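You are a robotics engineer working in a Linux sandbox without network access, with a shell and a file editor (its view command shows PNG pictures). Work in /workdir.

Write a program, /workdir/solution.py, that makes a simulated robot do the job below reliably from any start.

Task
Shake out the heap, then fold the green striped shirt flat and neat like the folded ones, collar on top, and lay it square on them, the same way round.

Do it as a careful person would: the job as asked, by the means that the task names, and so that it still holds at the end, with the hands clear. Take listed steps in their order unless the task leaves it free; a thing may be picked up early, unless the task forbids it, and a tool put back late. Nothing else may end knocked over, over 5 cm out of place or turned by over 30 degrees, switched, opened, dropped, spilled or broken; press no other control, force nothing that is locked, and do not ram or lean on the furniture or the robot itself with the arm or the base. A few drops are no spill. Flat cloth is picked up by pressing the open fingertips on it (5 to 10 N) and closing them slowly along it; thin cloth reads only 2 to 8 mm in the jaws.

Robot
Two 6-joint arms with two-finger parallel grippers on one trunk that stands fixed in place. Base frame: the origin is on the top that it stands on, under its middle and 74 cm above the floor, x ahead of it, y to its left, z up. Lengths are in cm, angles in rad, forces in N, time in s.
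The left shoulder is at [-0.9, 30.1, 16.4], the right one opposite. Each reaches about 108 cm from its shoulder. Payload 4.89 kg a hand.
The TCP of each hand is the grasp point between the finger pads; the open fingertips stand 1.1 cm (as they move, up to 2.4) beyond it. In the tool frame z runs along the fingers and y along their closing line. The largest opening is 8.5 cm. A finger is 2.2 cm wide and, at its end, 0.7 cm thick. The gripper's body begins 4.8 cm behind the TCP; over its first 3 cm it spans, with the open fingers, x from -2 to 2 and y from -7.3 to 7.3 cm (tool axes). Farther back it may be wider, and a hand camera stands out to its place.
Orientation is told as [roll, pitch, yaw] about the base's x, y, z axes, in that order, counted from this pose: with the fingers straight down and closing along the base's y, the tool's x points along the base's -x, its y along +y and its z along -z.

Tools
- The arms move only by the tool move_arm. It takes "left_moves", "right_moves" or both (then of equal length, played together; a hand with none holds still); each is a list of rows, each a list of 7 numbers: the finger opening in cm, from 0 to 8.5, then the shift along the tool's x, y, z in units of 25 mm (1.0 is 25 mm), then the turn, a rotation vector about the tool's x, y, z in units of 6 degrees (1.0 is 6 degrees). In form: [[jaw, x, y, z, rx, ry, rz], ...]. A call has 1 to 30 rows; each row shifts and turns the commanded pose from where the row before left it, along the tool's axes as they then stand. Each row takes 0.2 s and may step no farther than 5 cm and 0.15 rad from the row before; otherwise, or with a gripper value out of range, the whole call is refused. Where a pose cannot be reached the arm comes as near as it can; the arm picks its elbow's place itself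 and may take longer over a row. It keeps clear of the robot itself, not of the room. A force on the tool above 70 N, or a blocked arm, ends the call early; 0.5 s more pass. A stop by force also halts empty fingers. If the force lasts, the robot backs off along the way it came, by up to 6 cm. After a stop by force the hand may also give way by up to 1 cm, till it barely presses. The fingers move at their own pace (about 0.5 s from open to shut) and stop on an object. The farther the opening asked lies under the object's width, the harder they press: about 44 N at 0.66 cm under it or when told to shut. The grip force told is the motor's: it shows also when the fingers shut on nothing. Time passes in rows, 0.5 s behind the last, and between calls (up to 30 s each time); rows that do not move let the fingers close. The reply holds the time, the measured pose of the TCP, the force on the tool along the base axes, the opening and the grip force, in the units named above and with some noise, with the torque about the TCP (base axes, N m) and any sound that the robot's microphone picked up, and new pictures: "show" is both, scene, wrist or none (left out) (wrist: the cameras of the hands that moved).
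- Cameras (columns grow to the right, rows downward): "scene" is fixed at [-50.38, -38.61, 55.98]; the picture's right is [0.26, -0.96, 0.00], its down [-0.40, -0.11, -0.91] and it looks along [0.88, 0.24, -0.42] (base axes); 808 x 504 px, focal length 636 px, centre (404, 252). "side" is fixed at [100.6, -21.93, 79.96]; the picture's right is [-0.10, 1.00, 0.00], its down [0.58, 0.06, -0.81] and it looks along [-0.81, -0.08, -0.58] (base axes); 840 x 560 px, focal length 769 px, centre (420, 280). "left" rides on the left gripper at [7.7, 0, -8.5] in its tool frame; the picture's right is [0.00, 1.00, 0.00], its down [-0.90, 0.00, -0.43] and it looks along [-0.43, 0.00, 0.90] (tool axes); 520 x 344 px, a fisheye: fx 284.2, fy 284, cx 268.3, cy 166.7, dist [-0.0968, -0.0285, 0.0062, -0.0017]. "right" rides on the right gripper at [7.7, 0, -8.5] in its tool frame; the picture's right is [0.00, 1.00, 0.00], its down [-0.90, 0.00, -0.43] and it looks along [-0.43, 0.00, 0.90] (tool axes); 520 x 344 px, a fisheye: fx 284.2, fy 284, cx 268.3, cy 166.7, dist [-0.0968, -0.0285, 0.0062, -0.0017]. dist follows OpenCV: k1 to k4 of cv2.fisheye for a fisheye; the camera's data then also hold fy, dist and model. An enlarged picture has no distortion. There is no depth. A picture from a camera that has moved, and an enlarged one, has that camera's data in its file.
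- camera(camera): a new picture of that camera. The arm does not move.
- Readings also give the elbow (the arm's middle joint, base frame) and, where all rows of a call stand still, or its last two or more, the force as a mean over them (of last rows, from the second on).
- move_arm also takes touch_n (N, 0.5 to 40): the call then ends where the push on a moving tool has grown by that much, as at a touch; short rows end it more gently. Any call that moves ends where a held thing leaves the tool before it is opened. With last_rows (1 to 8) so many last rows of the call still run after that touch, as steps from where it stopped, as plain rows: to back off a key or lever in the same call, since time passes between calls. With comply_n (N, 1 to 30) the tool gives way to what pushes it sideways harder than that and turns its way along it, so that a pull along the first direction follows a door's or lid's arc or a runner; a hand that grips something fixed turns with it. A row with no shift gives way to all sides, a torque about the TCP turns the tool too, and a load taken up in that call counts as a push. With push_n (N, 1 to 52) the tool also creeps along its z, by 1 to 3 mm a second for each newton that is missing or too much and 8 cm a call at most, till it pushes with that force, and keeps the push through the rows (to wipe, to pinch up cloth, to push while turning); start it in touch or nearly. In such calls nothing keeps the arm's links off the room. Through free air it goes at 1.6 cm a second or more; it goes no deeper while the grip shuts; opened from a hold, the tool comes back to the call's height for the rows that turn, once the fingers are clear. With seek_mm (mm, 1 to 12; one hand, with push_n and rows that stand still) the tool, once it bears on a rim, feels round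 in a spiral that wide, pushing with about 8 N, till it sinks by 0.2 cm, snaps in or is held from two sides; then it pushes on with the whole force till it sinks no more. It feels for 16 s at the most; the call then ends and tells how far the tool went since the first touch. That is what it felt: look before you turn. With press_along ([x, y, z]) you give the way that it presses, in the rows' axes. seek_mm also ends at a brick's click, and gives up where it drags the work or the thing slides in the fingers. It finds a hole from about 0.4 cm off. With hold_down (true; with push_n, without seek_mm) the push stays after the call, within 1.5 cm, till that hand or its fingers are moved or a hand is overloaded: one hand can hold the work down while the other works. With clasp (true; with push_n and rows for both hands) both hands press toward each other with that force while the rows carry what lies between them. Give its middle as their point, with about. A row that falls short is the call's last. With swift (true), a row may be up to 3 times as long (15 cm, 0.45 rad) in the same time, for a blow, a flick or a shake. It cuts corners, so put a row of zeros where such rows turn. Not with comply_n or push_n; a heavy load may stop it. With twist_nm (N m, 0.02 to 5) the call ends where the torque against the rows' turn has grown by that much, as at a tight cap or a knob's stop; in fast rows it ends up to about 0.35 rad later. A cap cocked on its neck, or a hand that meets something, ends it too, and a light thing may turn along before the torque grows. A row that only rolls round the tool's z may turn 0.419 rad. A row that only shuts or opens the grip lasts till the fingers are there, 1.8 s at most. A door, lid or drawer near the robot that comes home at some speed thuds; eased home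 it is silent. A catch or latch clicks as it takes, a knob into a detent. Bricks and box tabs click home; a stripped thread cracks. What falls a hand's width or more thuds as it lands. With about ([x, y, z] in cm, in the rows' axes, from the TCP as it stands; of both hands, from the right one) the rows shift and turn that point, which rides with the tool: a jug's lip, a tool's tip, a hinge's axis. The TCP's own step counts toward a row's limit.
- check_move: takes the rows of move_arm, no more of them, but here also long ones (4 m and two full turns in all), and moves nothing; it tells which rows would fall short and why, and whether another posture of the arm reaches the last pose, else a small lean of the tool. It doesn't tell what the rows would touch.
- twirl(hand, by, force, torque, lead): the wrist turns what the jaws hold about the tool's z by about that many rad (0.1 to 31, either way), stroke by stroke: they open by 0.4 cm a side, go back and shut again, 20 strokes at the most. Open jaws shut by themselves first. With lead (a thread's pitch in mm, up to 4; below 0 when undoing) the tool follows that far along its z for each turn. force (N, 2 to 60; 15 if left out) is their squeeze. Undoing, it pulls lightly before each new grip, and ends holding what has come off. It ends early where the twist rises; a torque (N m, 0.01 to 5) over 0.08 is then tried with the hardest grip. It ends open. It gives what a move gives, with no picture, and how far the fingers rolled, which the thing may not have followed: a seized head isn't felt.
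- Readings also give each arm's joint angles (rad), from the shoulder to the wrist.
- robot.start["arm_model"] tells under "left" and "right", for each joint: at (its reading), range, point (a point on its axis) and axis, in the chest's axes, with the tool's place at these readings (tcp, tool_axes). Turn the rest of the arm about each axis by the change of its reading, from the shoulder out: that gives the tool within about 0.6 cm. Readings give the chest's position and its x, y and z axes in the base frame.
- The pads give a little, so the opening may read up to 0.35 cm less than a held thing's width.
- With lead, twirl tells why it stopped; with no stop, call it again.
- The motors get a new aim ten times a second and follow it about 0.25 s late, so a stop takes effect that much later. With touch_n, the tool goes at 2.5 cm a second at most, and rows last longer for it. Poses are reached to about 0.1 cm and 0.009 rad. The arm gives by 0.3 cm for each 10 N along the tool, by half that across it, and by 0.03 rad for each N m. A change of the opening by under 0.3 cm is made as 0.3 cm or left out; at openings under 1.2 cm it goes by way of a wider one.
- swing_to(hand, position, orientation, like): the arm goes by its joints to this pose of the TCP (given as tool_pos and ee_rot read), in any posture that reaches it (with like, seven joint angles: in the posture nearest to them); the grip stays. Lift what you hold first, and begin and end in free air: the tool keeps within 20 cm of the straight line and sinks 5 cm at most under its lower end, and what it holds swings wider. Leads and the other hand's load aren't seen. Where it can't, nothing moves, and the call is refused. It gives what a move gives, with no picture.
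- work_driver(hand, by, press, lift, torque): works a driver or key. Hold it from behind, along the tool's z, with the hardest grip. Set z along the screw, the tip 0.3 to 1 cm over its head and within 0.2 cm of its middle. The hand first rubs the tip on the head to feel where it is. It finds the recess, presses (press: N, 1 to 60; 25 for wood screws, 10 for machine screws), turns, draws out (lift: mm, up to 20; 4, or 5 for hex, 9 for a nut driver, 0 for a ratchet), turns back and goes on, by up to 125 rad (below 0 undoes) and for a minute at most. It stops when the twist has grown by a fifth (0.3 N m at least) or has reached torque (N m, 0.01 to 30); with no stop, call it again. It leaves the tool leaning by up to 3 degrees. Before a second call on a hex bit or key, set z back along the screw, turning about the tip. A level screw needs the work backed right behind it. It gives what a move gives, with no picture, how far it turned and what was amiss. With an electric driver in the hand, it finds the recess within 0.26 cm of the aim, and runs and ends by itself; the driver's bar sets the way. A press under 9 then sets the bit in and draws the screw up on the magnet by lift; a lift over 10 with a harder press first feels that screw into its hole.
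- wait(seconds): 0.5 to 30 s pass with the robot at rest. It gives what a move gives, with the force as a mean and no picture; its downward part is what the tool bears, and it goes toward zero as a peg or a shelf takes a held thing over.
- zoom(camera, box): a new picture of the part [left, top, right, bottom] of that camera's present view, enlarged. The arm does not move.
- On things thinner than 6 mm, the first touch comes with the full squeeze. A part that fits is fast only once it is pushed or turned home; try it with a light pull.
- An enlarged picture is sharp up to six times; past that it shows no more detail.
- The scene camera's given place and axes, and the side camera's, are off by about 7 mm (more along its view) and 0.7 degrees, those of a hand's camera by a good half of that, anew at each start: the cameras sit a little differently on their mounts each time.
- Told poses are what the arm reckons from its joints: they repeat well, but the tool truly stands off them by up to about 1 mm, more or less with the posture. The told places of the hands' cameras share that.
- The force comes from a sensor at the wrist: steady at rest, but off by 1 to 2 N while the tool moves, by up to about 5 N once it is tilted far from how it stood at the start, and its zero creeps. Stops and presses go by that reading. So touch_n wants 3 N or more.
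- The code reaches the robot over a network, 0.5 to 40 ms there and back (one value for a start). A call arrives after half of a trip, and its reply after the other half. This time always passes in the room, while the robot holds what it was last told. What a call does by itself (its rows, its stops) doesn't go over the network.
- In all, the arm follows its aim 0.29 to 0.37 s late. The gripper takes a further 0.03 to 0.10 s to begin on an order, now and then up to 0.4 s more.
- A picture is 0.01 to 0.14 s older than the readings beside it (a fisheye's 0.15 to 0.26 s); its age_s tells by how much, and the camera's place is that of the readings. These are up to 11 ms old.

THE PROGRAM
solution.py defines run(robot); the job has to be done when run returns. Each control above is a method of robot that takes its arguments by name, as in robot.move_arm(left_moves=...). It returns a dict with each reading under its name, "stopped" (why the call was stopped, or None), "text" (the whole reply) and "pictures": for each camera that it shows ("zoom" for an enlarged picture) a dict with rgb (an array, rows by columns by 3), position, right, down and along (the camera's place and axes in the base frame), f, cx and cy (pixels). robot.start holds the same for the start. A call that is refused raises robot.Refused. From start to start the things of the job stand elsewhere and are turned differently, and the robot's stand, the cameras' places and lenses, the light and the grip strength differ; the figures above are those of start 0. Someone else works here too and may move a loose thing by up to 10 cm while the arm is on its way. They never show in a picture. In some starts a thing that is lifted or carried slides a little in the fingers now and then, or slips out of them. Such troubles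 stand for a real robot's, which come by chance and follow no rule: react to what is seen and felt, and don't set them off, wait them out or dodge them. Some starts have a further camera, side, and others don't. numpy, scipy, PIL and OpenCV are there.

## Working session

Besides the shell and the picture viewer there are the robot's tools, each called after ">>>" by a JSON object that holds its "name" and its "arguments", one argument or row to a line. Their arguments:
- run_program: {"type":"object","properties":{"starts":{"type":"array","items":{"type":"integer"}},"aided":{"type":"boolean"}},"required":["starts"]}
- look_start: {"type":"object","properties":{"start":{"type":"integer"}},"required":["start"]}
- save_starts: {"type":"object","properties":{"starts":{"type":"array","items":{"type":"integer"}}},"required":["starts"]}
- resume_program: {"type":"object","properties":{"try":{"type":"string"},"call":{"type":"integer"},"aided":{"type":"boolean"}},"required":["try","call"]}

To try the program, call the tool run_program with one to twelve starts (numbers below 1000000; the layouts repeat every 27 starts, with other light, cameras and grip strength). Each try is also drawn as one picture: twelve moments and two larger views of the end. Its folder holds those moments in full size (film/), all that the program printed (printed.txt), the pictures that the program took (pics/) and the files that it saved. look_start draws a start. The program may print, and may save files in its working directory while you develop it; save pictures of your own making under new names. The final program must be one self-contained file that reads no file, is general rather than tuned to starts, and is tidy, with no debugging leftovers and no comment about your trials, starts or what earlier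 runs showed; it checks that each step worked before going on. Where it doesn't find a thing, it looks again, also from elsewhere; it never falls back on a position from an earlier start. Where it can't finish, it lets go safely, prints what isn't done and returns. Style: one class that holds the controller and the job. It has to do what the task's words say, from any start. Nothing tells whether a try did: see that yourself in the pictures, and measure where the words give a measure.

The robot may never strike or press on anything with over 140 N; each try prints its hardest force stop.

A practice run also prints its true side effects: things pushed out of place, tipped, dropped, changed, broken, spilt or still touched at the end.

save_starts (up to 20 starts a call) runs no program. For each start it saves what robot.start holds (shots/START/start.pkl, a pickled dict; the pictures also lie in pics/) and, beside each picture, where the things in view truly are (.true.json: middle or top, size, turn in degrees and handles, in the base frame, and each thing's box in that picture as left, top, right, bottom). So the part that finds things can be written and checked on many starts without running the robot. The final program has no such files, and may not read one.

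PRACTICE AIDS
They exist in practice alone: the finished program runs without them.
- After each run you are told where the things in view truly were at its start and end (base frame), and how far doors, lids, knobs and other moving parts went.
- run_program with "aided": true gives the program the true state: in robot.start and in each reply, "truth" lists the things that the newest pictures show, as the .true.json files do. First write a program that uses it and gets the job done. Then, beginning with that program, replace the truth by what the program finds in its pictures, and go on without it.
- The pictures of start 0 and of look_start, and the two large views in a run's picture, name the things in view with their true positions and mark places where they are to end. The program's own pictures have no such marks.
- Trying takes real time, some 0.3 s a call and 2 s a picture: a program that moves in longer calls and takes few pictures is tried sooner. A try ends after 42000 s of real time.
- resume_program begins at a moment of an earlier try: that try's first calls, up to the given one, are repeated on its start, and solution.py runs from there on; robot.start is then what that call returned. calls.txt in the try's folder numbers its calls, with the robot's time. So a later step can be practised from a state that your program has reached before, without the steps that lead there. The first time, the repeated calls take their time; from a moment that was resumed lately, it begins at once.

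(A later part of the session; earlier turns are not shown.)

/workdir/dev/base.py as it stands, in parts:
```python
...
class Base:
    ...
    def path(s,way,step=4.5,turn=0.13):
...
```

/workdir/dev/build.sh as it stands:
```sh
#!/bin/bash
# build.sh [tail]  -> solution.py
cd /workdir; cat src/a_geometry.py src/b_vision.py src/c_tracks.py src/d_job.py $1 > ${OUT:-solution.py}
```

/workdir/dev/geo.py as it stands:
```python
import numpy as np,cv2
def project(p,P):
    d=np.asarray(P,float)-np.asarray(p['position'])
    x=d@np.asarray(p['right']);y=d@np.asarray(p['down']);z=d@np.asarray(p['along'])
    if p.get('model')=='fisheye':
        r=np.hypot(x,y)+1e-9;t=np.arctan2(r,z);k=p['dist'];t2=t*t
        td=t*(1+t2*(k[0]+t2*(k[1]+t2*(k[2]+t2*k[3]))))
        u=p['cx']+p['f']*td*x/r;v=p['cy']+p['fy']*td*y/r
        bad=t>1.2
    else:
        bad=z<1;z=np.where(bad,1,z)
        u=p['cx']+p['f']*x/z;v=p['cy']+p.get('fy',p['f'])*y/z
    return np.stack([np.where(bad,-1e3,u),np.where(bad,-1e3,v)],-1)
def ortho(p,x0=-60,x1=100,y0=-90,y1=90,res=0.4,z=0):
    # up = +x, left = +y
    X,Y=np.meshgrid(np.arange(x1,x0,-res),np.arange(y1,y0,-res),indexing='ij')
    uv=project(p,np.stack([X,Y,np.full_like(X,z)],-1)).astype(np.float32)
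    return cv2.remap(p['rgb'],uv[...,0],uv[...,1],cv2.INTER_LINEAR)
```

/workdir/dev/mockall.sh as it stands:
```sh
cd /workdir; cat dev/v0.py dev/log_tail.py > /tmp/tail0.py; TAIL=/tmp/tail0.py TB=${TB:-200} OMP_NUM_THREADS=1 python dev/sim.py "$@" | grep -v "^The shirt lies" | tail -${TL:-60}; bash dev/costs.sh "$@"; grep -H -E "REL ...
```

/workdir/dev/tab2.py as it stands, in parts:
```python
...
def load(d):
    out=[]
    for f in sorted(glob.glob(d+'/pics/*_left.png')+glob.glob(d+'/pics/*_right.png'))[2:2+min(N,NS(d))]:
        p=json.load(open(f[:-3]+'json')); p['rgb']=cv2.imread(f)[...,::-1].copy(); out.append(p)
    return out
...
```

```bash
cd /workdir && ls runs | tail -3 && ls runs/055_start246 && cut -c1-260 runs/055_start246/log.txt | tail -32 && python dev/final.py 055 "246:14.7,17.7,154" /tmp/f.jpg && python - <<'E'
import cv2,pickle,glob,sys,numpy as np
sys.path.insert(0,'/workdir/dev')
from geo import *
im=cv2.imread('/tmp/f.jpg')[:400,:400]
p=pickle.load(open(sorted(glob.glob('/workdir/runs/055_start246/*.pkl'))[-1],'rb'))
z=cv2.resize(p['rgb'][...,::-1],(700,700))
cv2.imwrite('/tmp/f.jpg',np.hstack([cv2.resize(im,(700,700)),z]))
E
```

```text
054_start252
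054_start253
055_start246
01_survey.pkl
02_pile.pkl
03_drape.pkl
calls.txt
film
film.png
log.txt
pics
printed.txt
solution.py
truth03.json
[tilt right [-4.1  0.7]] t=138 r=609 | own [[54.3, -30.8, 0.2], [27.5, -21.0, 0.1], [30.9, -19.5, 2.1], [59.2, -23.3, 0.4]] neck [40.5, -29.4, 0.2] open 0.48 top 3.4
[look survey] t=138 r=609 | own [[54.3, -30.8, 0.2], [27.5, -21.0, 0.1], [30.9, -19.5, 2.1], [59.2, -23.3, 0.4]] neck [40.5, -29.4, 0.2] open 0.48 top 3.4
[seen halved 0.46/0.91 area 714 [None, [-16.2, 15.3], [-18.4, 19.3]] u [20.9 43.6]] t=138 r=610 | own [[54.3, -30.8, 0.2], [27.5, -21.0, 0.1], [30.9, -19.5, 2.1], [59.2, -23.3, 0.4]] neck [40.5, -29.4, 0.2] open 0.48 top 3.4
[tilt left [-9.2  2.3]] t=146 r=620 | own [[54.3, -30.8, 0.2], [27.5, -21.0, 0.1], [30.9, -19.5, 2.1], [59.2, -23.3, 0.4]] neck [40.5, -29.4, 0.2] open 0.48 top 3.4
[look pile] t=146 r=620 | own [[54.3, -30.8, 0.2], [27.5, -21.0, 0.1], [30.9, -19.5, 2.1], [59.2, -23.3, 0.4]] neck [40.5, -29.4, 0.2] open 0.48 top 3.4
[pile [14.7 17.8] -116.4] t=146 r=620 | own [[54.3, -30.8, 0.2], [27.5, -21.0, 0.1], [30.9, -19.5, 2.1], [59.2, -23.3, 0.4]] neck [40.5, -29.4, 0.2] open 0.48 top 3.4
[drape cost 2.6 left sw0 [15  0]/[ 0 45] right sw0 [0 0]/[ 0 15]] t=146 r=622 | own [[54.3, -30.8, 0.2], [27.5, -21.0, 0.1], [30.9, -19.5, 2.1], [59.2, -23.3, 0.4]] neck [40.5, -29.4, 0.2] open 0.48 top 3.4
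[touch] t=159 r=641 l:[ 55.2 -12.9   3.3] w=5.47 g=0 F=[ 0 -1  2] r:[ 51.3 -27.4   3.1] w=5.53 g=0 F=[0 0 0] | own [[54.4, -31.0, 0.3], [27.5, -21.0, 0.1], [30.9, -19.5, 2.1], [59.2, -23.2, 0.4]] neck [40.5, -29.4, 0.3] open 0.48 top 3.4
[push] t=160 r=657 l:[ 55.2 -13.    2.7] w=5.53 g=0 F=[-1 -1  4] r:[ 51.3 -27.4   2.4] w=5.6 g=3 F=[-2 -1 10] | own [[55.5, -31.3, 0.6], [27.5, -21.0, 0.1], [30.9, -19.5, 2.1], [59.2, -23.3, 0.4]] neck [40.6, -29.4, 0.3] open 0.48 top 3.4
[push] t=162 r=676 l:[ 55.2 -13.1   2.6] w=5.53 g=1 F=[-2  0  8] r:[ 51.3 -27.4   2.4] w=5.55 g=2 F=[-1  0  8] | own [[55.5, -31.3, 0.6], [27.5, -21.0, 0.1], [30.9, -19.5, 2.1], [59.2, -23.3, 0.4]] neck [40.6, -29.4, 0.3] open 0.48 top 3.4
[shut True] t=164 r=708 l:[ 55.3 -13.    3. ] w=0.8 g=8 F=[-2 -5 13] r:[ 51.4 -27.6   2.8] w=0.8 g=9 F=[ 2  2 14] | own [[54.3, -30.6, 1.1], [29.3, -21.6, 0.2], [33.0, -20.1, 2.0], [58.8, -23.1, 0.5]] neck [42.7, -30.0, 0.5] open 0.43 top 3.5
[hang] t=170 r=795 l:[20.  24.1 40. ] w=0.75 g=6 F=[-2  0  1] r:[12.3 10.8 40.3] w=0.72 g=7 F=[ 2  3 -2] | own [[12.1, 7.7, 34.6], [13.5, 11.1, 12.6], [8.5, 19.7, 8.4], [17.1, 15.4, 26.7]] neck [8.0, 9.5, 31.2] open 0.15 top 40.0
[laid] t=185 r=1047 l:[26.1 21.   8.4] w=0.75 g=6 F=[-2  2  2] r:[18.2  7.9  9. ] w=0.72 g=6 F=[ 1  2 -1] | own [[14.4, 6.6, 5.1], [14.8, 11.3, 5.2], [10.6, 18.6, 5.2], [11.6, 17.8, 7.4]] neck [9.1, 7.9, 6.3] open 0.25 top 9.8
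[free] t=187 r=1068 | own [[14.7, 6.9, 5.1], [14.8, 11.3, 5.2], [10.5, 18.6, 5.2], [11.5, 17.9, 7.4]] neck [9.1, 8.1, 5.4] open 0.26 top 9.7
[touch] t=198 r=1097 l:[25.3 22.3  8.6] w=0.47 g=0 F=[0 1 3] r:[ 54.3 -28.5  43.2] w=2.52 g=0 F=[0 0 0] | own [[14.7, 6.9, 5.1], [14.8, 11.4, 5.2], [10.5, 18.6, 5.2], [11.5, 17.9, 7.4]] neck [9.1, 8.1, 5.4] open 0.27 top 9.7
[patting [-8.  7.] cost 0.4] t=198 r=1098 l:[25.3 22.3  8.6] w=0.47 g=0 F=[0 1 3] r:[ 54.3 -28.5  43.2] w=2.52 g=0 F=[0 0 0] | own [[14.7, 6.9, 5.1], [14.8, 11.4, 5.2], [10.5, 18.6, 5.2], [11.5, 17.9, 7.4]] neck [9.1, 8.1, 5.4] open 0.27 top 9.7
[touch] t=205 r=1124 l:[18.3  9.3  8.4] w=0.47 g=0 F=[0 0 1] r:[ 54.3 -28.5  43.2] w=2.52 g=0 F=[1 0 0] | own [[14.6, 6.8, 5.1], [14.8, 11.3, 5.1], [10.5, 18.6, 5.2], [11.5, 17.9, 7.4]] neck [9.1, 8.1, 5.7] open 0.27 top 9.7
[patting [6. 7.] cost 0.0] t=205 r=1125 l:[18.3  9.3  8.4] w=0.47 g=0 F=[0 0 1] r:[ 54.3 -28.5  43.2] w=2.52 g=0 F=[1 0 0] | own [[14.6, 6.8, 5.1], [14.8, 11.3, 5.1], [10.5, 18.6, 5.2], [11.5, 17.9, 7.4]] neck [9.1, 8.1, 5.7] open 0.27 top 9.7
[touch] t=213 r=1144 l:[ 4.5 15.6  8.5] w=0.47 g=0 F=[ 0  0 -1] r:[ 54.8 -53.4  43.3] w=2.52 g=0 F=[0 0 0] | own [[14.6, 6.9, 5.1], [14.8, 11.3, 5.2], [10.5, 18.6, 5.2], [11.4, 17.9, 7.4]] neck [9.0, 8.2, 5.9] open 0.27 top 9.6
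[patting [ 6. -7.] cost 2.2] t=213 r=1145 l:[ 4.5 15.6  8.5] w=0.47 g=0 F=[ 0  0 -1] r:[ 54.8 -53.4  43.3] w=2.52 g=0 F=[0 0 0] | own [[14.6, 6.9, 5.1], [14.8, 11.3, 5.2], [10.5, 18.6, 5.2], [11.4, 17.9, 7.4]] neck [9.0, 8.2, 5.9] open 0.27 top 9.6
[touch] t=222 r=1177 l:[13.4 27.3  8.5] w=0.47 g=0 F=[ 0  4 10] r:[ 54.3 -28.6  43.3] w=2.52 g=0 F=[ 1  0 -1] | own [[14.6, 6.9, 5.1], [14.8, 11.4, 5.2], [10.5, 18.7, 5.2], [11.4, 18.0, 7.3]] neck [9.0, 8.3, 5.3] open 0.27 top 8.5
[patting [-8. -7.] cost 9.8] t=222 r=1178 l:[13.4 27.3  8.5] w=0.47 g=0 F=[ 0  4 10] r:[ 54.3 -28.6  43.3] w=2.52 g=0 F=[ 1  0 -1] | own [[14.6, 6.9, 5.1], [14.8, 11.4, 5.2], [10.5, 18.7, 5.2], [11.4, 18.0, 7.3]] neck [9.0, 8.3, 5.3] open 0.27 top 8.5
[look drape] t=226 r=1198 | own [[14.6, 6.9, 5.1], [14.8, 11.4, 5.2], [10.5, 18.7, 5.2], [11.4, 17.9, 7.4]] neck [9.0, 8.2, 5.4] open 0.27 top 8.7
[inspect True [ 0.5 -0.6]] t=226 r=1199 | own [[14.6, 6.9, 5.1], [14.8, 11.4, 5.2], [10.5, 18.7, 5.2], [11.4, 17.9, 7.4]] neck [9.0, 8.2, 5.4] open 0.27 top 8.7Traceback (most recent call last):
  File "/workdir/dev/final.py", line 13, in <module>
    im=cv2.imread(sorted(glob.glob(d+'/film/*.png'))[-1]); q=json.load(open(d+'/pics/000_scene.json')); P=np.r_[c,5]; u,v=project(q,P); s=im.shape[1]/808; u,v=u*s,v*s
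                                                                       ~~~~^^^^^^^^^^^^^^^^^^^^^^^^^^
FileNotFoundError: [Errno 2] No such file or directory: '/workdir/runs/055_start246/pics/000_scene.json'
```

View /tmp/f.jpg

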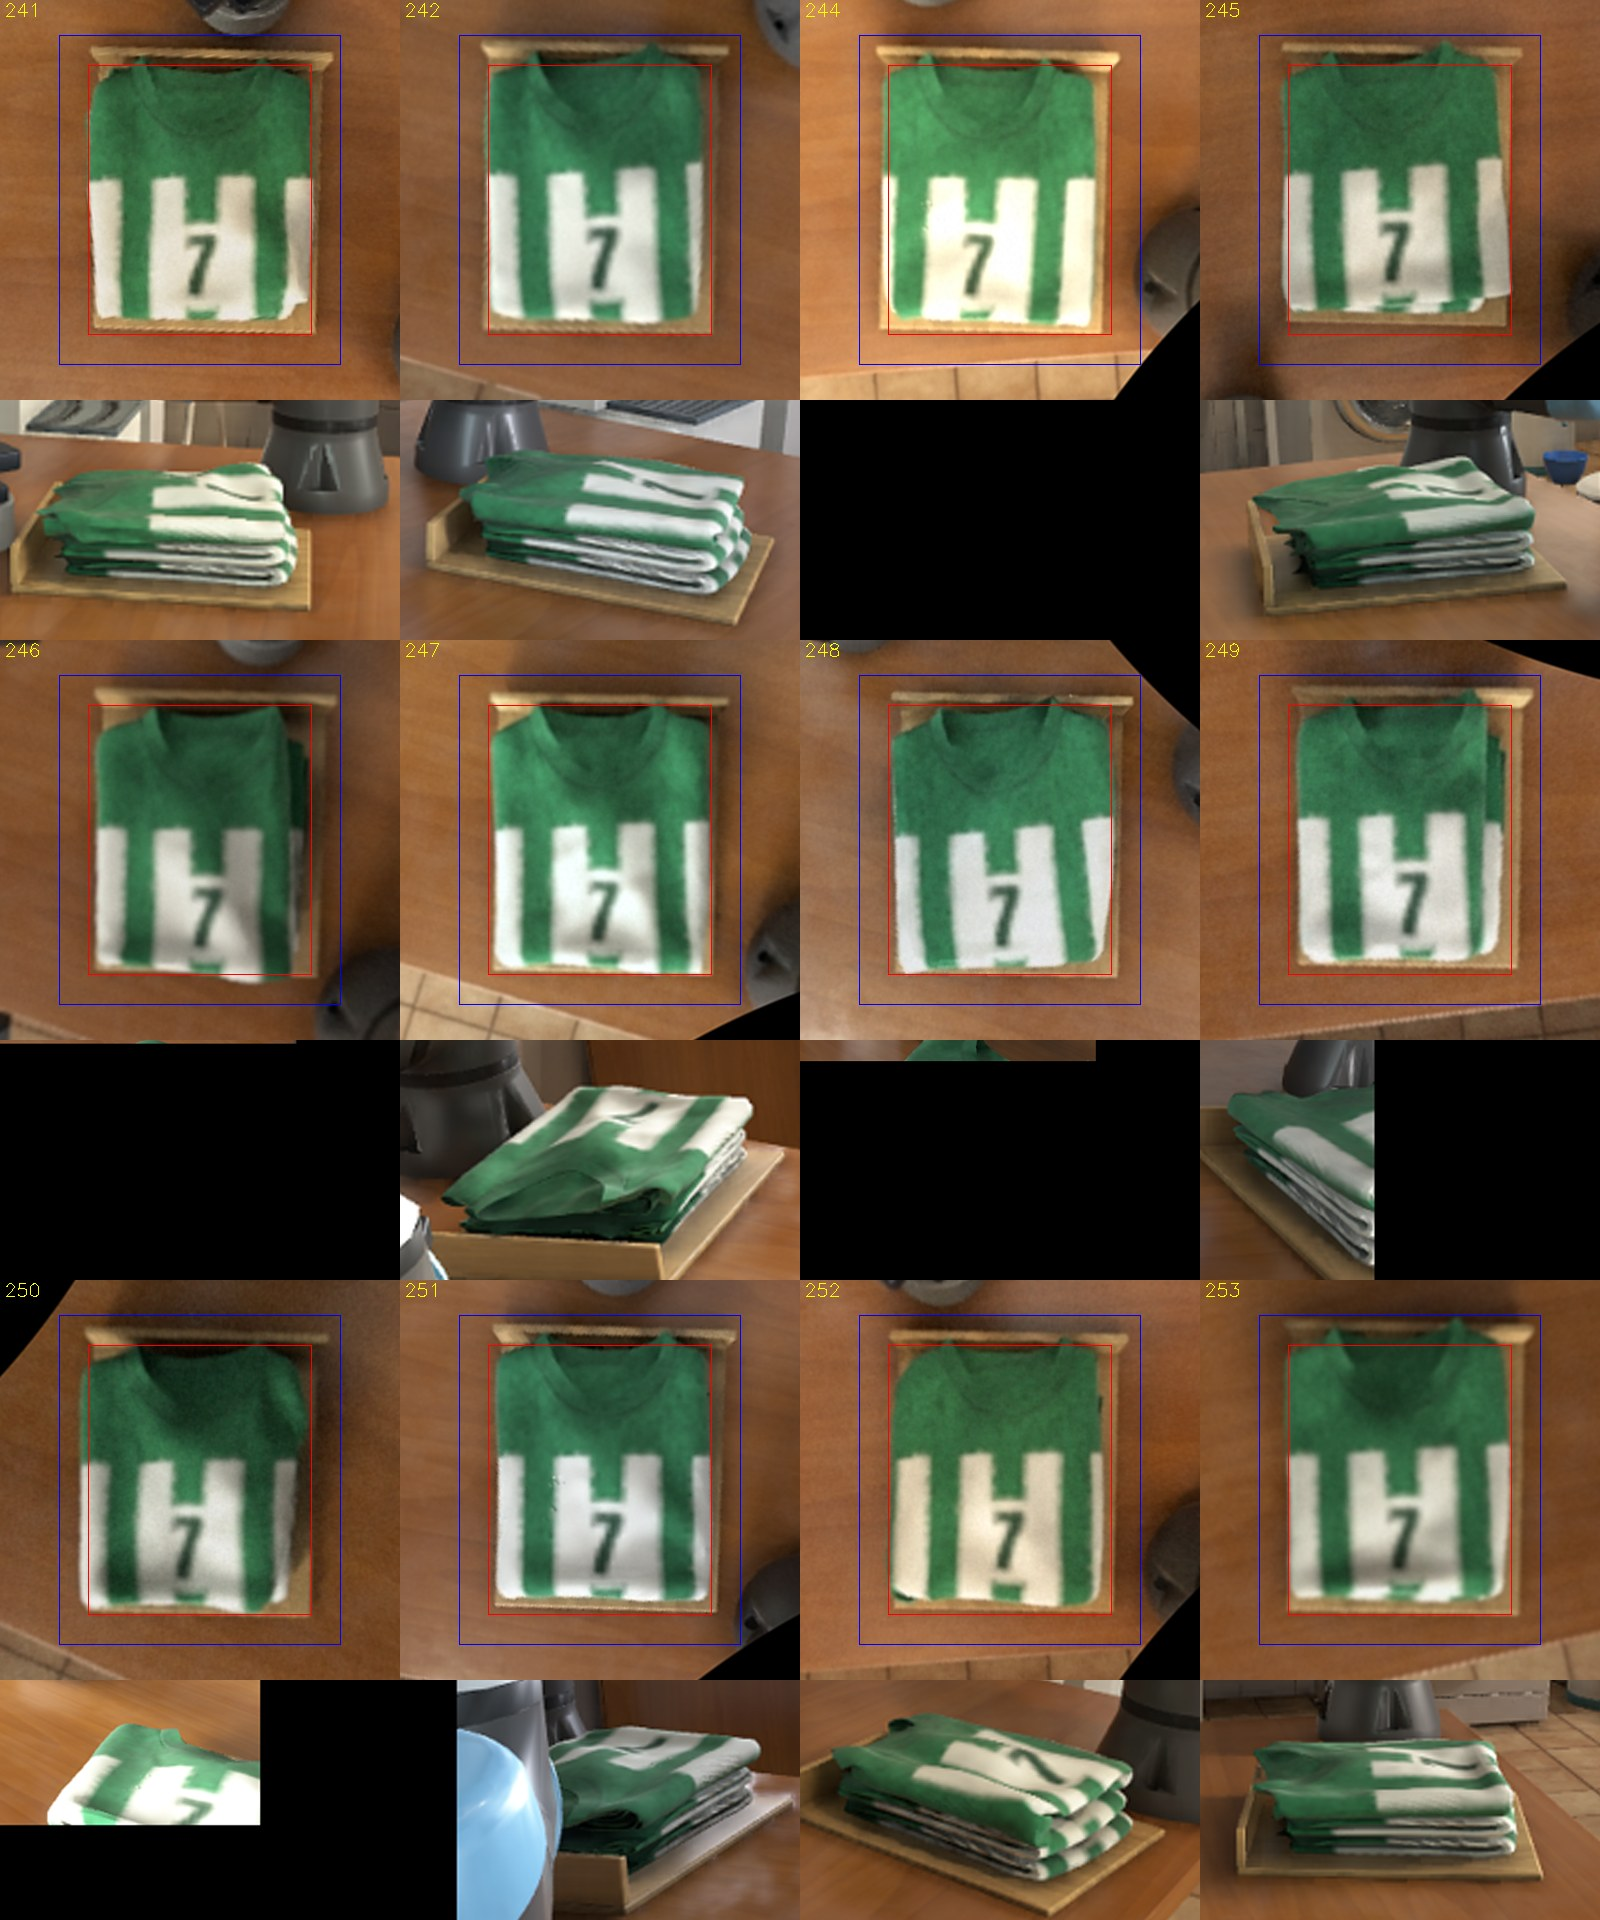

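```bash
cd /workdir && cat > dev/res.py <<'E'
import cv2,pickle,glob,sys,numpy as np
sys.path.insert(0,'/workdir/dev')
from geo import *
# res.py out run_start ...: first and last look of a logged try, the last with the pile's outline
rows=[]
for r in sys.argv[2:]:
    F=sorted(glob.glob(f'/workdir/runs/{r}/*.pkl')); p=pickle.load(open(F[-1],'rb')); S=500; c,a=p['pile']; b=np.array([-a[1],a[0]])
    g=np.linspace(17,-17,S); XY=c+g[:,None,None]*a+g[None,:,None]*b
    uv=project(p,np.concatenate([XY,np.full((S,S,1),7.3)],-1)).astype(np.float32); top=cv2.remap(p['rgb'][...,::-1].copy(),uv[...,0],uv[...,1],cv2.INTER_CUBIC)
    for m,col in((0,(0,0,255)),(2.5,(255,0,0))): cv2.rectangle(top,(int((17-9.45-m)*S/34),int((17-11.45-m)*S/34)),(int((17+9.45+m)*S/34),int((17+11.45+m)*S/34)),col,1)
    cv2.putText(top,r,(4,16),0,.6,(0,255,255),1)
    h=pickle.load(open(F[-3],'rb')); rows.append(np.hstack([cv2.resize(h['rgb'][...,::-1],(S,S)),top]))
cv2.imwrite(sys.argv[1],np.vstack(rows),[1,88])
E
python dev/res.py /tmp/r.jpg 055_start246; grep -h -A0 -E '"corners"' runs/0[2-3]*/truth*.json | wc -l; ls runs/0[1-4]*/truth*.json | wc -l
```

```text
29
16
```

View /tmp/r.jpg

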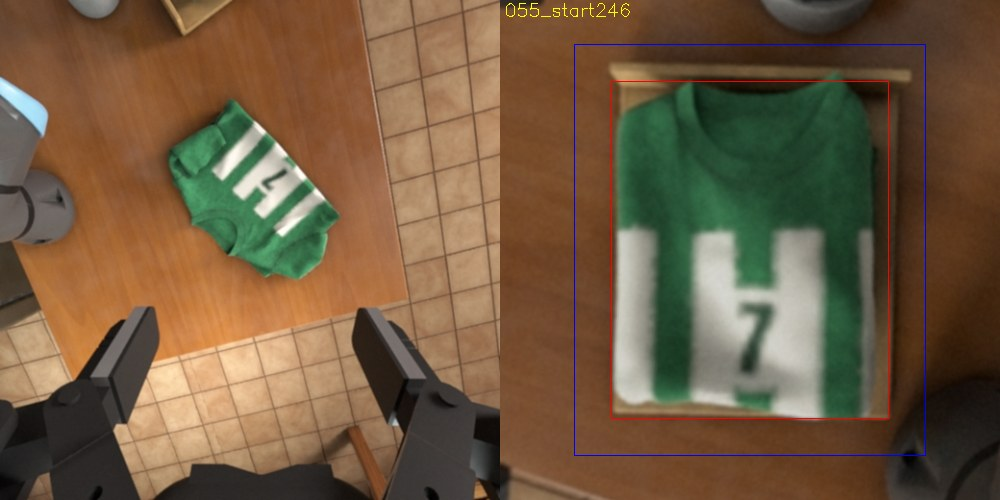

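```bash
cd /workdir && bash dev/build.sh && (bash dev/mockall.sh $(seq 0 26) > /tmp/mock.txt 2>&1; cut -c1-220 /tmp/mock.txt | tail -70)
```

```text
0 t=161 cpu=32  low(9.7, 22) pile(4.8, 46) drag [ 9. -0.] | half- [ 20 -13] -45 | flat+ [38 41] -150 | halved+ [50 41] 135 | pack [0.7 0.5] face 1 side 1
1 t=153 cpu=25  low(9.7, 14) pile(7.1, 53) half+ [ 29 -25] -120 | flat+ [ 35 -13] 150 | halved+ [ 41 -10] -165 | pack [ 0.4 -0.5] face 1 side -1
2 t=164 cpu=28  low(9.8, 44) pile(5.2, 25) drag [15. 12.] | half+ [38  8] -15 | flat+ [35 14] 75 | halved+ [38 11] -45 | pack [0.6 0.5] face 1 side 1
3 t=143 cpu=24  low(8.7, 30) pile(5.2, 18) half+ [ 29 -13] -135 | flat+ [ 32 -10] -135 | halved+ [ 35 -13] -135 | pack [0.6 0.5] face 1 side 1
4 t=134 cpu=21  low(9.8, 37) pile(5.0, 10) half+ [ 32 -16] -135 | flat+ [ 35 -13] -135 | halved+ [ 41 -13] -105 | pack [0.7 0.5] face 1 side 1
5 t=160 cpu=50  low(8.9, 26) pile(5.2, 17) half+ [ 20 -19] -135 | flat+ [ 29 -25] -90 | halved+ [ 26 -13] 45 | pack [0.7 0.4] face 1 side 1
6 t=148 cpu=27  low(8.7, 22) pile(5.2, 17) half+ [26 -7] -105 | flat+ [ 29 -13] 105 | halved+ [29 -7] 120 | pack [ 0.7 -0.5] face 1 side -1
7 t=153 cpu=16  low(8.5, 15) pile(4.8, 40) half+ [41 41] 165 | flat+ [53 38] 150 | halved+ [53 38] 105 | pack [0.7 0.5] face 1 side 1
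8 t=143 cpu=26  low(8.7, 29) pile(5.2, 17) half+ [ 29 -16] -120 | flat+ [ 32 -10] -135 | halved+ [ 35 -13] -135 | pack [0.7 0.4] face 1 side 1
9 t=151 cpu=28  low(9.8, 37) pile(5.2, 18) half+ [32 -7] -135 | flat+ [ 35 -13] 150 | halved+ [ 41 -10] -165 | pack [ 0.4 -0.5] face 1 side -1
10 t=161 cpu=23  low(9.8, 38) pile(5.4, 31) half+ [ 38 -22] -150 | flat+ [ 41 -28] -120 | halved+ [ 44 -18] -105 | pack [0.8 0.5] face 1 side 1
11 t=148 cpu=25  low(8.7, 21) pile(5.2, 17) half+ [29 -4] 180 | flat+ [ 29 -11] 105 | halved+ [32 -7] 165 | pack [0.7 0.5] face 1 side 1
12 t=171 cpu=36  low(9.1, 39) pile(5.2, 25) drag [6. 6.] | half+ [ 29 -13] -180 | flat+ [ 29 -16] -90 | halved+ [ 29 -10] 165 | pack [0.7 0.5] face 1 side 1
13 t=185 cpu=29  low(9.1, 42) pile(5.1, 48) drag [12.  9.] | half+ [38  8] -15 | flat+ [41 17] 90 | halved+ [35 11] -165 | pack [0.6 0.5] face 1 side 1
14 t=144 cpu=23  low(9.7, 14) pile(5.2, 15) half+ [ 35 -19] -135 | flat+ [ 41 -19] -150 | halved+ [ 44 -22] -105 | pack [0.6 0.5] face 1 side 1
15 t=154 cpu=23  low(9.8, 38) pile(5.7, 23) half+ [ 41 -28] -165 | flat+ [ 47 -31] -120 | halved+ [ 50 -28] -90 | pack [0.7 0.5] face 1 side 1
16 t=150 cpu=23  low(8.0, 14) pile(3.2, 14) half+ [ 38 -22] -135 | flat+ [ 47 -31] -120 | halved+ [ 44 -22] -105 | pack [0.6 0.5] face 1 side 1
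17 t=199 cpu=33  low(8.9, 26) pile(5.4, 41) drag [24. 18.] | half- [35 11] 150 | half+ [35 15] -30 | flat+ [41 20] 75 | halved+ [41 11] -45 | pack [0.7 0.5] face 1 side 1
18 t=191 cpu=34  low(8.7, 47) pile(6.9, 59) drag [6. 9.] | half- [32 -7] -45 | half+ [32 -7] 150 | flat+ [29 -4] 120 | halved+ [ 26 -10] -165 | pack [0.7 0.5] face 1 side 1
19 t=169 cpu=25  low(8.7, 38) pile(4.9, 17) drag [15.  6.] | half+ [ 29 -13] -180 | flat+ [ 29 -19] -90 | halved+ [ 29 -16] -165 | pack [0.7 0.5] face 1 side 1
20 t=172 cpu=32  low(8.7, 40) pile(6.9, 52) half- [32 -7] -45 | half+ [32 -7] 150 | flat+ [29 -4] 120 | halved+ [ 26 -10] -165 | pack [0.7 0.5] face 1 side 1
21 t=160 cpu=28  low(8.7, 32) pile(5.0, 23) half+ [ 26 -13] -180 | flat+ [ 29 -18] -90 | halved+ [ 29 -16] 165 | pack [ 0.8 -0.5] face 1 side -1
22 t=149 cpu=22  low(9.8, 37) pile(5.2, 18) half+ [ 32 -16] -135 | flat+ [ 35 -13] -135 | halved+ [ 41 -25] -105 | pack [0.7 0.5] face 1 side 1
23 t=151 cpu=24  low(9.8, 38) pile(5.9, 23) half+ [ 32 -10] 180 | flat+ [ 32 -21] -90 | halved+ [ 29 -16] -45 | pack [0.7 0.5] face 1 side 1
24 t=169 cpu=38  low(8.7, 30) pile(6.4, 21) drag [9. 3.] | half+ [ 23 -16] 150 | flat+ [ 26 -13] 105 | halved+ [ 26 -10] 120 | pack [ 0.7 -0.5] face 1 side -1
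25 t=148 cpu=22  low(8.5, 13) pile(5.2, 17) half+ [ 32 -16] -135 | flat+ [ 41 -19] -150 | halved+ [ 44 -22] -105 | pack [0.7 0.5] face 1 side 1
26 t=160 cpu=24  low(9.8, 39) pile(5.1, 13) half+ [29 -7] -165 | flat+ [ 26 -13] -90 | halved+ [ 29 -13] -60 | pack [0.7 0.5] face 1 side 1
0: drag 0.0 L [0 0]|shake 3.8 L [15 0] R [15 0]|spread 5.4 L [0 0] R [-15 0]|halve 2.2 R [0 0] L [15 0]|drape 1.2 R [15 0] L [0 0]|patting [-8. 7.] 0.0|patting [6. 7.] 0.0|patting [6. -7.] 0.0|patting [-9. -7.] 0.0|
1: shake 2.6 L [15 0] R [0 0]|spread 0.7 R [0 0] L [0 0]|halve 0.9 R [0 0] L [0 0]|drape 5.2 R [15 0] L [-15 0]|patting [-8. 7.] 0.0|patting [6. 7.] 0.0|patting [6. -7.] 4.0|patting [-8. -7.] 9.7|
2: drag 0.0 R [0 0]|shake 2.8 L [-15 0] R [-15 0]|spread 2.0 L [15 0] R [0 0]|halve 1.1 L [-15 0] R [0 0]|drape 1.9 L [15 0] R [0 0]|patting [-8. 7.] 0.0|patting [6. 7.] 0.0|patting [6. -7.] 0.1|patting [-8. -7.] 9.6|
3: shake 1.1 L [15 0] R [0 0]|spread 1.4 R [0 0] L [0 0]|halve 1.6 R [0 0] L [0 0]|drape 2.8 L [15 0] R [0 0]|patting [-8. 7.] 0.5|patting [6. 7.] 0.0|patting [6. -7.] 2.4|patting [-8. -7.] 10.0|
4: shake 1.2 L [15 0] R [0 0]|spread 1.6 R [0 0] L [0 0]|halve 0.4 R [0 0] L [0 0]|drape 2.5 L [15 0] R [0 0]|patting [-8. 7.] 0.1|patting [6. 7.] 0.0|patting [6. -7.] 3.9|patting [-8. -7.] 9.6|
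5: shake 5.7 L [15 0] R sw-45 [11 11]|spread 3.0 R [0 0] L [0 0]|halve 5.8 L [15 0] R [30 0]|drape 5.7 R sw-20 [-14 -5] L [-15 0]|patting [-9. 7.] 0.0|patting [6. 7.] 0.0|patting [6. -7.] 9.6|patting [-8. -7.] 0.0|
6: shake 2.7 L [15 0] R [0 0]|spread 2.7 R [0 0] L [0 0]|halve 2.3 L [0 0] R [0 0]|drape 4.5 R [15 0] L [0 0]|patting [-8. 7.] 0.0|patting [6. 7.] 0.0|patting [6. -7.] 0.0|patting [-8. -7.] 0.0|
7: shake 4.6 L [15 0] R [15 0]|spread 1.8 R [0 0] L [0 0]|halve 1.5 R [0 0] L [0 0]|drape 1.0 R [15 0] L [0 0]|patting [-9. 7.] 0.0|patting [6. 7.] 0.0|patting [6. -7.] 0.0|patting [-9. -7.] 0.0|
8: shake 2.3 R [15 0] L [0 0]|spread 1.4 R [0 0] L [0 0]|halve 1.5 R [0 0] L [0 0]|drape 2.7 L [15 0] R [0 0]|patting [-8. 7.] 0.2|patting [6. 7.] 0.0|patting [6. -7.] 2.7|patting [-8. -7.] 9.7|
9: shake 1.0 R [15 0] L [0 0]|spread 0.8 R [0 0] L [0 0]|halve 0.7 R [0 0] L [0 0]|drape 5.0 R [15 0] L [-15 0]|patting [-9. 7.] 0.2|patting [6. 7.] 0.0|patting [6. -7.] 4.0|patting [-8. -7.] 9.7|
10: shake 1.0 L [15 0] R [0 0]|spread 1.7 R [0 0] L [0 0]|halve 0.4 R [0 0] L [0 0]|drape 1.0 L [15 0] R [0 0]|patting [-8. 7.] 0.0|patting [6. 7.] 0.0|patting [6. -7.] 0.0|patting [-8. -7.] 0.0|
11: shake 1.9 L [0 0] R [-15 0]|spread 1.3 R [0 0] L [0 0]|halve 2.9 R [-15 0] L [0 0]|drape 3.4 R [15 0] L [0 0]|patting [-9. 7.] 0.0|patting [6. 7.] 0.1|patting [6. -7.] 0.1|patting [-8. -7.] 0.0|
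12: drag 0.0 L [0 0]|shake 2.6 L [15 0] R [0 0]|spread 2.0 R [0 0] L [0 0]|halve 2.0 R [0 0] L [0 0]|drape 2.4 R [15 0] L [0 0]|patting [-8. 7.] 0.0|patting [6. 7.] 0.0|patting [6. -7.] 9.6|patting [-8. -7.] 0.0|
13: drag 0.0 R [0 0]|shake 2.7 L [-15 0] R [-15 0]|spread 2.0 L [15 0] R [0 0]|halve 1.2 R [0 0] L [0 0]|drape 1.9 L [15 0] R [0 0]|patting [-8. 7.] 0.0|patting [6. 7.] 0.0|patting [6. -7.] 0.0|patting [-8. -7.] 9.6|
14: shake 1.5 L [15 0] R [0 0]|spread 1.2 R [0 0] L [0 0]|halve 0.4 R [0 0] L [0 0]|drape 1.7 L [15 0] R [0 0]|patting [-9. 7.] 0.0|patting [6. 7.] 0.0|patting [6. -7.] 0.6|patting [-9. -7.] 0.3|
15: shake 1.0 L [15 0] R [0 0]|spread 1.4 R [0 0] L [0 0]|halve 0.4 R [0 0] L [0 0]|drape 1.1 L [15 0] R [0 0]|patting [-8. 7.] 0.0|patting [6. 7.] 0.0|patting [6. -7.] 0.0|patting [-8. -7.] 0.0|
16: shake 2.1 L [15 0] R [0 0]|spread 1.2 R [0 0] L [0 0]|halve 0.3 R [0 0] L [0 0]|drape 1.1 L [15 0] R [0 0]|patting [-8. 7.] 0.0|patting [6. 7.] 0.0|patting [6. -7.] 0.1|patting [-8. -7.] 0.1|
17: drag 0.0 R [0 0]|shake 3.8 L [-15 0] R [-15 0]|shake 3.1 L [15 0] R [30 0]|spread 3.5 L [15 0] R sw-30 [0 0]|halve 1.3 L [-15 0] R [0 0]|drape 1.6 L [15 0] R [0 0]|patting [-8. 7.] 0.0|patting [6. 7.] 0.0|patting [6.
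18: drag 0.0 L [0 0]|shake 1.9 L [0 0] R [-15 0]|shake 1.0 R [-15 0] L [0 0]|spread 0.7 R [0 0] L [0 0]|halve 3.0 R [-15 0] L [0 0]|drape 10.0 R [30 0] L [0 0]|patting [-8. 7.] 9.6|patting [6. 7.] 0.4|patting [6. -7.] 0.
19: drag 0.6 L [0 0]|shake 2.5 L [15 0] R [0 0]|spread 2.5 R [0 0] L [0 0]|halve 3.6 R [0 0] L [0 0]|drape 4.7 R [30 0] L [0 0]|patting [-9. 7.] 0.0|patting [6. 7.] 0.0|patting [6. -7.] 0.5|patting [-8. -7.] 0.0|
20: shake 3.7 L sw-45 [0 0] R [-15 0]|shake 1.0 R [-15 0] L [0 0]|spread 0.7 R [0 0] L [0 0]|halve 3.0 R [-15 0] L [0 0]|drape 9.3 R [30 0] L [0 0]|patting [-8. 7.] 9.6|patting [6. 7.] 0.4|patting [6. -7.] 0.3|patting [-
21: shake 2.5 L [15 0] R [0 0]|spread 2.7 R [0 0] L [0 0]|halve 3.3 R [0 0] L [0 0]|drape 4.3 R [15 0] L [0 0]|patting [-9. 7.] 0.0|patting [6. 7.] 0.0|patting [6. -7.] 0.1|patting [-8. -7.] 0.0|
22: shake 1.4 L [15 0] R [0 0]|spread 1.6 R [0 0] L [0 0]|halve 0.9 R [0 0] L [0 0]|drape 1.9 L [15 0] R [0 0]|patting [-9. 7.] 0.0|patting [6. 7.] 0.0|patting [6. -7.] 0.9|patting [-9. -7.] 4.0|
23: shake 2.3 L [15 0] R [0 0]|spread 1.6 R [0 0] L [0 0]|halve 4.0 R [0 0] L [0 0]|drape 3.0 L [15 0] R [0 0]|patting [-9. 7.] 0.0|patting [6. 7.] 0.0|patting [6. -7.] 0.2|patting [-8. -7.] 0.0|
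24: drag 0.0 L [0 0]|shake 2.1 L [15 0] R [0 0]|spread 4.5 R [-30 0] L [0 0]|halve 2.6 R [-15 0] L [0 0]|drape 4.8 R [15 0] L [0 0]|patting [-8. 7.] 0.0|patting [6. 7.] 0.0|patting [6. -7.] 9.6|patting [-8. -7.] 0.0|
25: shake 1.9 R [15 0] L [0 0]|spread 1.3 R [0 0] L [0 0]|halve 0.4 R [0 0] L [0 0]|drape 1.3 L [15 0] R [0 0]|patting [-8. 7.] 0.0|patting [6. 7.] 0.0|patting [6. -7.] 0.2|patting [-9. -7.] 2.5|
26: shake 2.6 L [15 0] R [0 0]|spread 4.2 R [0 0] L [0 0]|halve 3.2 R [0 0] L [0 0]|drape 1.4 L [15 0] R [0 0]|patting [-8. 7.] 0.0|patting [6. 7.] 0.0|patting [6. -7.] 0.2|patting [-8. -7.] 0.0|
```

```bash
cd /workdir && bash dev/build.sh && python -m py_compile solution.py && awk 'length>120' solution.py | wc -l && tail -3 solution.py && rm -rf src_056 && cp -r src src_056 && python -c "print([n%27 for n in [254,255,256,260,261,262,263,264,266,267,270,276]])"
```

```text
0

def run(robot):
    ShirtFolder(robot).run()
[11, 12, 13, 17, 18, 19, 20, 21, 23, 24, 0, 6]
```

>>> {"name": "run_program", "arguments": {
  "starts": [254,255,256,260,261,262,263,264,266,267,270,276],
  "aided": false
}}

```text
start 254: the program ran to its end; ended at 215 s after 72 calls; force stops 0; side effects: none; picture: runs/056_start254/film.png
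truly, at the start (base frame, cm): green striped shirt middle [26.9, -17.9, 3.2], its own corners (two of the hem, then the upper outer ends) [[34.9, -17.4, 0.1], [27.6, -18.2, 0.1], [21.9, -8.1, 0.1], [32.5, -25.6, 0.1]], the middle of its top edge [18.5, -15.8, 0.5], 20% lying open; folded striped shirt middle [29.9, 28.1, 3.9], turned 86.0 degrees; folded striped shirt middle [30.5, 28.6, 1.8], turned 84.0 degrees
truly, at the end (base frame, cm): green striped shirt middle [29.6, 28.8, 6.2], its own corners (two of the hem, then the upper outer ends) [[18.9, 24.3, 5.1], [20.5, 31.6, 5.1], [27.6, 29.5, 5.6], [29.7, 29.7, 6.9]], the middle of its top edge [18.4, 28.3, 5.7], 29% lying open; folded striped shirt middle [29.9, 28.1, 3.9], turned 86.0 degrees
The shirt lies folded on the pile.

start 255: the program ran to its end; ended at 460 s after 148 calls; force stops 1, the hardest at 70 N; side effects: fs shirt on the floor; picture: runs/056_start255/film.png
truly, at the start (base frame, cm): green striped shirt middle [22.0, -23.2, 3.2], its own corners (two of the hem, then the upper outer ends) [[29.8, -21.6, 0.1], [22.6, -23.4, 0.1], [15.7, -14.0, 0.1], [28.5, -30.0, 0.1]], the middle of its top edge [13.3, -22.1, 0.5], 21% lying open; folded striped shirt middle [19.4, 18.8, 3.9], turned 89.0 degrees; folded striped shirt middle [19.9, 19.4, 1.8], turned 86.0 degrees
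truly, at the end (base frame, cm): green striped shirt middle [47.4, -24.0, -71.9], its own corners (two of the hem, then the upper outer ends) [[43.5, -19.7, -73.8], [36.2, -14.5, -73.7], [50.0, -18.0, -68.7], [40.8, -34.2, -73.3]], the middle of its top edge [60.2, -28.6, -73.8], 32% lying open
Not done: the shirt is not folded neatly on the pile.
an arm was stopped (stopped in row 7 (right hand): the force on the tool passed its limit at 70 N (the readings are from after the stop); the commanded pose is now the measured one)
the shirt is not to be seen on the table
the shirt is not to be seen on the table
the shirt is not to be seen on the table

start 256: the program ran to its end; ended at 286 s after 95 calls; force stops 0; side effects: none; picture: runs/056_start256/film.png
truly, at the start (base frame, cm): green striped shirt middle [20.8, 19.4, 3.2], its own corners (two of the hem, then the upper outer ends) [[12.9, 17.9, 0.1], [20.1, 19.6, 0.1], [27.0, 10.2, 0.1], [14.3, 26.3, 0.1]], the middle of its top edge [29.4, 18.2, 0.5], 20% lying open; folded striped shirt middle [22.0, -19.0, 3.9], turned -95.0 degrees; folded striped shirt middle [21.4, -19.5, 1.8], turned -98.0 degrees; shirt board middle [22.2, -19.5, 2.3], turned -97.0 degrees
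truly, at the end (base frame, cm): green striped shirt middle [21.6, -19.1, 6.3], its own corners (two of the hem, then the upper outer ends) [[31.5, -17.6, 5.1], [29.4, -20.4, 5.1], [25.1, -20.2, 5.0], [22.7, -22.5, 7.6]], the middle of its top edge [32.9, -20.2, 5.3], 27% lying open; folded striped shirt middle [22.0, -19.0, 3.9], turned -95.0 degrees; folded striped shirt middle [21.4, -19.5, 1.8], turned -98.0 degrees; shirt board middle [22.2, -19.5, 2.3], turned -97.0 degrees; number magnet middle [94.9, 39.3, 34.9], turned 180.0 degrees; letter magnet middle [96.0, 39.3, 44.4], turned 180.0 degrees
The shirt lies folded on the pile.

start 260: the program ran to its end; ended at 290 s after 96 calls; force stops 0; side effects: none; picture: runs/056_start260/film.png
truly, at the start (base frame, cm): green striped shirt middle [11.7, 16.4, 3.2], its own corners (two of the hem, then the upper outer ends) [[3.8, 14.9, 0.1], [11.0, 16.6, 0.1], [17.8, 7.1, 0.1], [5.2, 23.3, 0.1]], the middle of its top edge [20.3, 15.2, 0.5], 20% lying open; folded striped shirt middle [24.2, -19.7, 3.9], turned -111.0 degrees; folded striped shirt middle [23.5, -20.1, 1.8], turned -114.0 degrees; shirt board middle [24.2, -20.3, 2.3], turned -112.0 degrees
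truly, at the end (base frame, cm): green striped shirt middle [23.9, -19.1, 6.4], its own corners (two of the hem, then the upper outer ends) [[33.0, -19.8, 5.1], [32.9, -20.5, 5.2], [26.3, -23.4, 5.1], [23.8, -18.1, 6.5]], the middle of its top edge [34.8, -23.9, 6.1], 26% lying open; folded striped shirt middle [24.3, -19.7, 3.9], turned -111.0 degrees; folded striped shirt middle [23.5, -20.1, 1.8], turned -114.0 degrees; shirt board middle [24.2, -20.3, 2.3], turned -112.0 degrees; number magnet middle [94.9, 39.3, 34.9], turned 180.0 degrees; letter magnet middle [96.0, 39.3, 44.4], turned 180.0 degrees
The shirt lies folded on the pile.

start 261: the program ran to its end; ended at 586 s after 190 calls; force stops 0; side effects: none; picture: runs/056_start261/film.png
truly, at the start (base frame, cm): green striped shirt middle [20.8, -1.2, 3.2], its own corners (two of the hem, then the upper outer ends) [[27.6, 3.0, 0.1], [21.6, -1.2, 0.1], [11.7, 5.1, 0.1], [29.4, -5.3, 0.1]], the middle of its top edge [12.4, -3.3, 0.5], 21% lying open
truly, at the end (base frame, cm): green striped shirt middle [-10.4, 25.0, 6.1], its own corners (two of the hem, then the upper outer ends) [[-12.6, 14.2, 5.1], [-14.3, 18.1, 5.1], [-11.6, 26.4, 5.8], [-12.1, 23.0, 6.5]], the middle of its top edge [-15.1, 14.3, 5.6], 29% lying open; folded striped shirt middle [-10.3, 24.0, 3.9], turned 156.0 degrees; folded striped shirt middle [-10.7, 24.8, 1.8], turned 153.0 degrees; shirt board middle [-10.9, 24.0, 2.3], turned 154.0 degrees
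The shirt lies folded on the pile.

start 262: the program ran to its end; ended at 268 s after 86 calls; force stops 0; side effects: none; picture: runs/056_start262/film.png
truly, at the start (base frame, cm): green striped shirt middle [16.9, -24.0, 3.1], its own corners (two of the hem, then the upper outer ends) [[24.7, -24.4, 0.1], [17.4, -24.3, 0.1], [13.1, -13.4, 0.1], [21.3, -32.2, 0.1]], the middle of its top edge [8.7, -20.6, 0.5], 21% lying open; folded striped shirt middle [22.4, 17.8, 3.9], turned 66.0 degrees; folded striped shirt middle [23.2, 18.1, 1.8], turned 63.0 degrees
truly, at the end (base frame, cm): green striped shirt middle [22.6, 18.0, 6.2], its own corners (two of the hem, then the upper outer ends) [[10.9, 16.5, 5.1], [14.9, 23.9, 5.1], [21.3, 21.1, 5.0], [22.1, 19.5, 7.1]], the middle of its top edge [12.3, 21.9, 5.1], 29% lying open; folded striped shirt middle [22.4, 17.8, 3.9], turned 66.0 degrees
The shirt lies folded on the pile.

start 263: the program ran to its end; ended at 214 s after 70 calls; force stops 0; side effects: none; picture: runs/056_start263/film.png
truly, at the start (base frame, cm): green striped shirt middle [26.6, -2.2, 3.2], its own corners (two of the hem, then the upper outer ends) [[31.2, 4.3, 0.1], [27.2, -1.9, 0.1], [15.7, 0.1, 0.1], [36.0, -2.7, 0.1]], the middle of its top edge [19.6, -7.4, 0.5], 21% lying open
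truly, at the end (base frame, cm): green striped shirt middle [-8.6, 24.4, 6.0], its own corners (two of the hem, then the upper outer ends) [[-9.7, 14.6, 5.1], [-14.2, 16.8, 5.1], [-6.8, 23.4, 6.4], [-10.4, 22.3, 5.1]], the middle of its top edge [-13.6, 14.0, 5.1], 30% lying open; folded striped shirt middle [-9.3, 23.5, 3.9], turned 157.0 degrees; folded striped shirt middle [-9.7, 24.2, 1.8], turned 154.0 degrees; shirt board middle [-9.9, 23.5, 2.3], turned 156.0 degrees
The shirt lies folded on the pile.

start 264: the program ran to its end; ended at 263 s after 81 calls; force stops 0; side effects: none; picture: runs/056_start264/film.png
truly, at the start (base frame, cm): green striped shirt middle [28.1, -24.5, 3.2], its own corners (two of the hem, then the upper outer ends) [[36.0, -23.3, 0.1], [28.8, -24.7, 0.1], [22.2, -15.0, 0.1], [34.3, -31.6, 0.1]], the middle of its top edge [19.5, -23.0, 0.5], 20% lying open; folded striped shirt middle [22.3, 17.6, 3.9], turned 66.0 degrees; folded striped shirt middle [23.0, 18.0, 1.8], turned 64.0 degrees; shirt board middle [22.3, 18.2, 2.3], turned 65.0 degrees
truly, at the end (base frame, cm): green striped shirt middle [22.2, 17.8, 6.3], its own corners (two of the hem, then the upper outer ends) [[12.1, 17.6, 5.1], [13.6, 20.2, 5.4], [20.0, 22.4, 5.3], [22.3, 19.8, 7.1]], the middle of its top edge [11.1, 21.8, 5.4], 28% lying open; folded striped shirt middle [22.2, 17.6, 3.9], turned 66.0 degrees
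The shirt lies folded on the pile.

start 266: the program ran to its end; ended at 221 s after 73 calls; force stops 0; side effects: none; picture: runs/056_start266/film.png
truly, at the start (base frame, cm): green striped shirt middle [30.7, -12.3, 3.2], its own corners (two of the hem, then the upper outer ends) [[38.4, -10.2, 0.1], [31.4, -12.5, 0.1], [23.9, -3.5, 0.1], [37.6, -18.7, 0.1]], the middle of its top edge [22.0, -11.7, 0.5], 21% lying open; folded striped shirt middle [29.5, 23.5, 3.9], turned 93.0 degrees
truly, at the end (base frame, cm): green striped shirt middle [29.7, 23.5, 6.5], its own corners (two of the hem, then the upper outer ends) [[20.8, 19.8, 5.1], [20.6, 24.5, 5.1], [27.7, 25.6, 5.3], [26.9, 26.5, 6.8]], the middle of its top edge [18.5, 23.1, 5.1], 27% lying open; folded striped shirt middle [29.5, 23.5, 3.9], turned 93.0 degrees
The shirt lies folded on the pile.

start 267: the program ran to its end; ended at 252 s after 76 calls; force stops 0; side effects: none; picture: runs/056_start267/film.png
truly, at the start (base frame, cm): green striped shirt middle [24.9, -23.6, 3.2], its own corners (two of the hem, then the upper outer ends) [[32.8, -24.5, 0.1], [25.4, -24.0, 0.1], [21.8, -12.9, 0.1], [28.9, -32.1, 0.1]], the middle of its top edge [17.0, -19.8, 0.5], 21% lying open; folded striped shirt middle [22.4, 20.6, 3.9], turned 108.0 degrees; folded striped shirt middle [22.7, 21.3, 1.8], turned 106.0 degrees; shirt board middle [22.0, 21.0, 2.3], turned 107.0 degrees
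truly, at the end (base frame, cm): green striped shirt middle [22.1, 21.3, 6.1], its own corners (two of the hem, then the upper outer ends) [[14.9, 16.9, 5.1], [12.0, 22.6, 5.1], [18.5, 22.2, 5.0], [20.3, 23.3, 6.9]], the middle of its top edge [11.4, 16.5, 5.0], 31% lying open; folded striped shirt middle [22.3, 20.6, 3.9], turned 108.0 degrees; folded striped shirt middle [22.7, 21.3, 1.8], turned 106.0 degrees; shirt board middle [22.0, 21.0, 2.3], turned 107.0 degrees
The shirt lies folded on the pile.

start 270: the program ran to its end; ended at 1205 s after 307 calls; force stops 0; side effects: none; picture: runs/056_start270/film.png
truly, at the start (base frame, cm): green striped shirt middle [12.6, -16.9, 3.2], its own corners (two of the hem, then the upper outer ends) [[19.1, -21.4, 0.1], [12.9, -17.6, 0.1], [14.7, -6.0, 0.1], [12.3, -26.4, 0.1]], the middle of its top edge [7.3, -10.0, 0.5], 20% lying open; folded striped shirt middle [40.4, 11.9, 3.9], turned 54.0 degrees; folded striped shirt middle [41.2, 12.1, 1.8], turned 51.0 degrees; shirt board middle [40.6, 12.4, 2.3], turned 53.0 degrees
truly, at the end (base frame, cm): green striped shirt middle [-28.6, 13.8, 1.7], its own corners (two of the hem, then the upper outer ends) [[-32.6, -4.1, 0.3], [-24.1, 6.2, 1.5], [-19.4, 16.8, 0.1], [-38.2, -2.6, 0.3]], the middle of its top edge [-29.4, 16.5, 0.1], 32% lying open
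Not done: the shirt is not folded neatly on the pile.
there is no free way for the arms
there is no free way for the arms
there is no free way for the arms
there is no free way for the arms

start 276: the program ran to its end; ended at 213 s after 69 calls; force stops 0; side effects: none; picture: runs/056_start276/film.png
truly, at the start (base frame, cm): green striped shirt middle [29.8, -13.0, 3.2], its own corners (two of the hem, then the upper outer ends) [[37.7, -12.3, 0.1], [30.4, -13.3, 0.1], [24.4, -3.3, 0.1], [35.6, -20.5, 0.1]], the middle of its top edge [21.3, -11.1, 0.5], 21% lying open
truly, at the end (base frame, cm): green striped shirt middle [32.3, 24.5, 6.3], its own corners (two of the hem, then the upper outer ends) [[21.9, 21.2, 5.1], [23.8, 23.2, 5.1], [29.1, 28.0, 5.5], [31.3, 26.8, 7.4]], the middle of its top edge [21.1, 26.3, 5.7], 26% lying open; folded striped shirt middle [32.2, 24.3, 3.9], turned 83.0 degrees; folded striped shirt middle [32.8, 24.9, 1.8], turned 81.0 degrees; shirt board middle [32.1, 24.9, 2.3], turned 82.0 degrees
The shirt lies folded on the pile.
```

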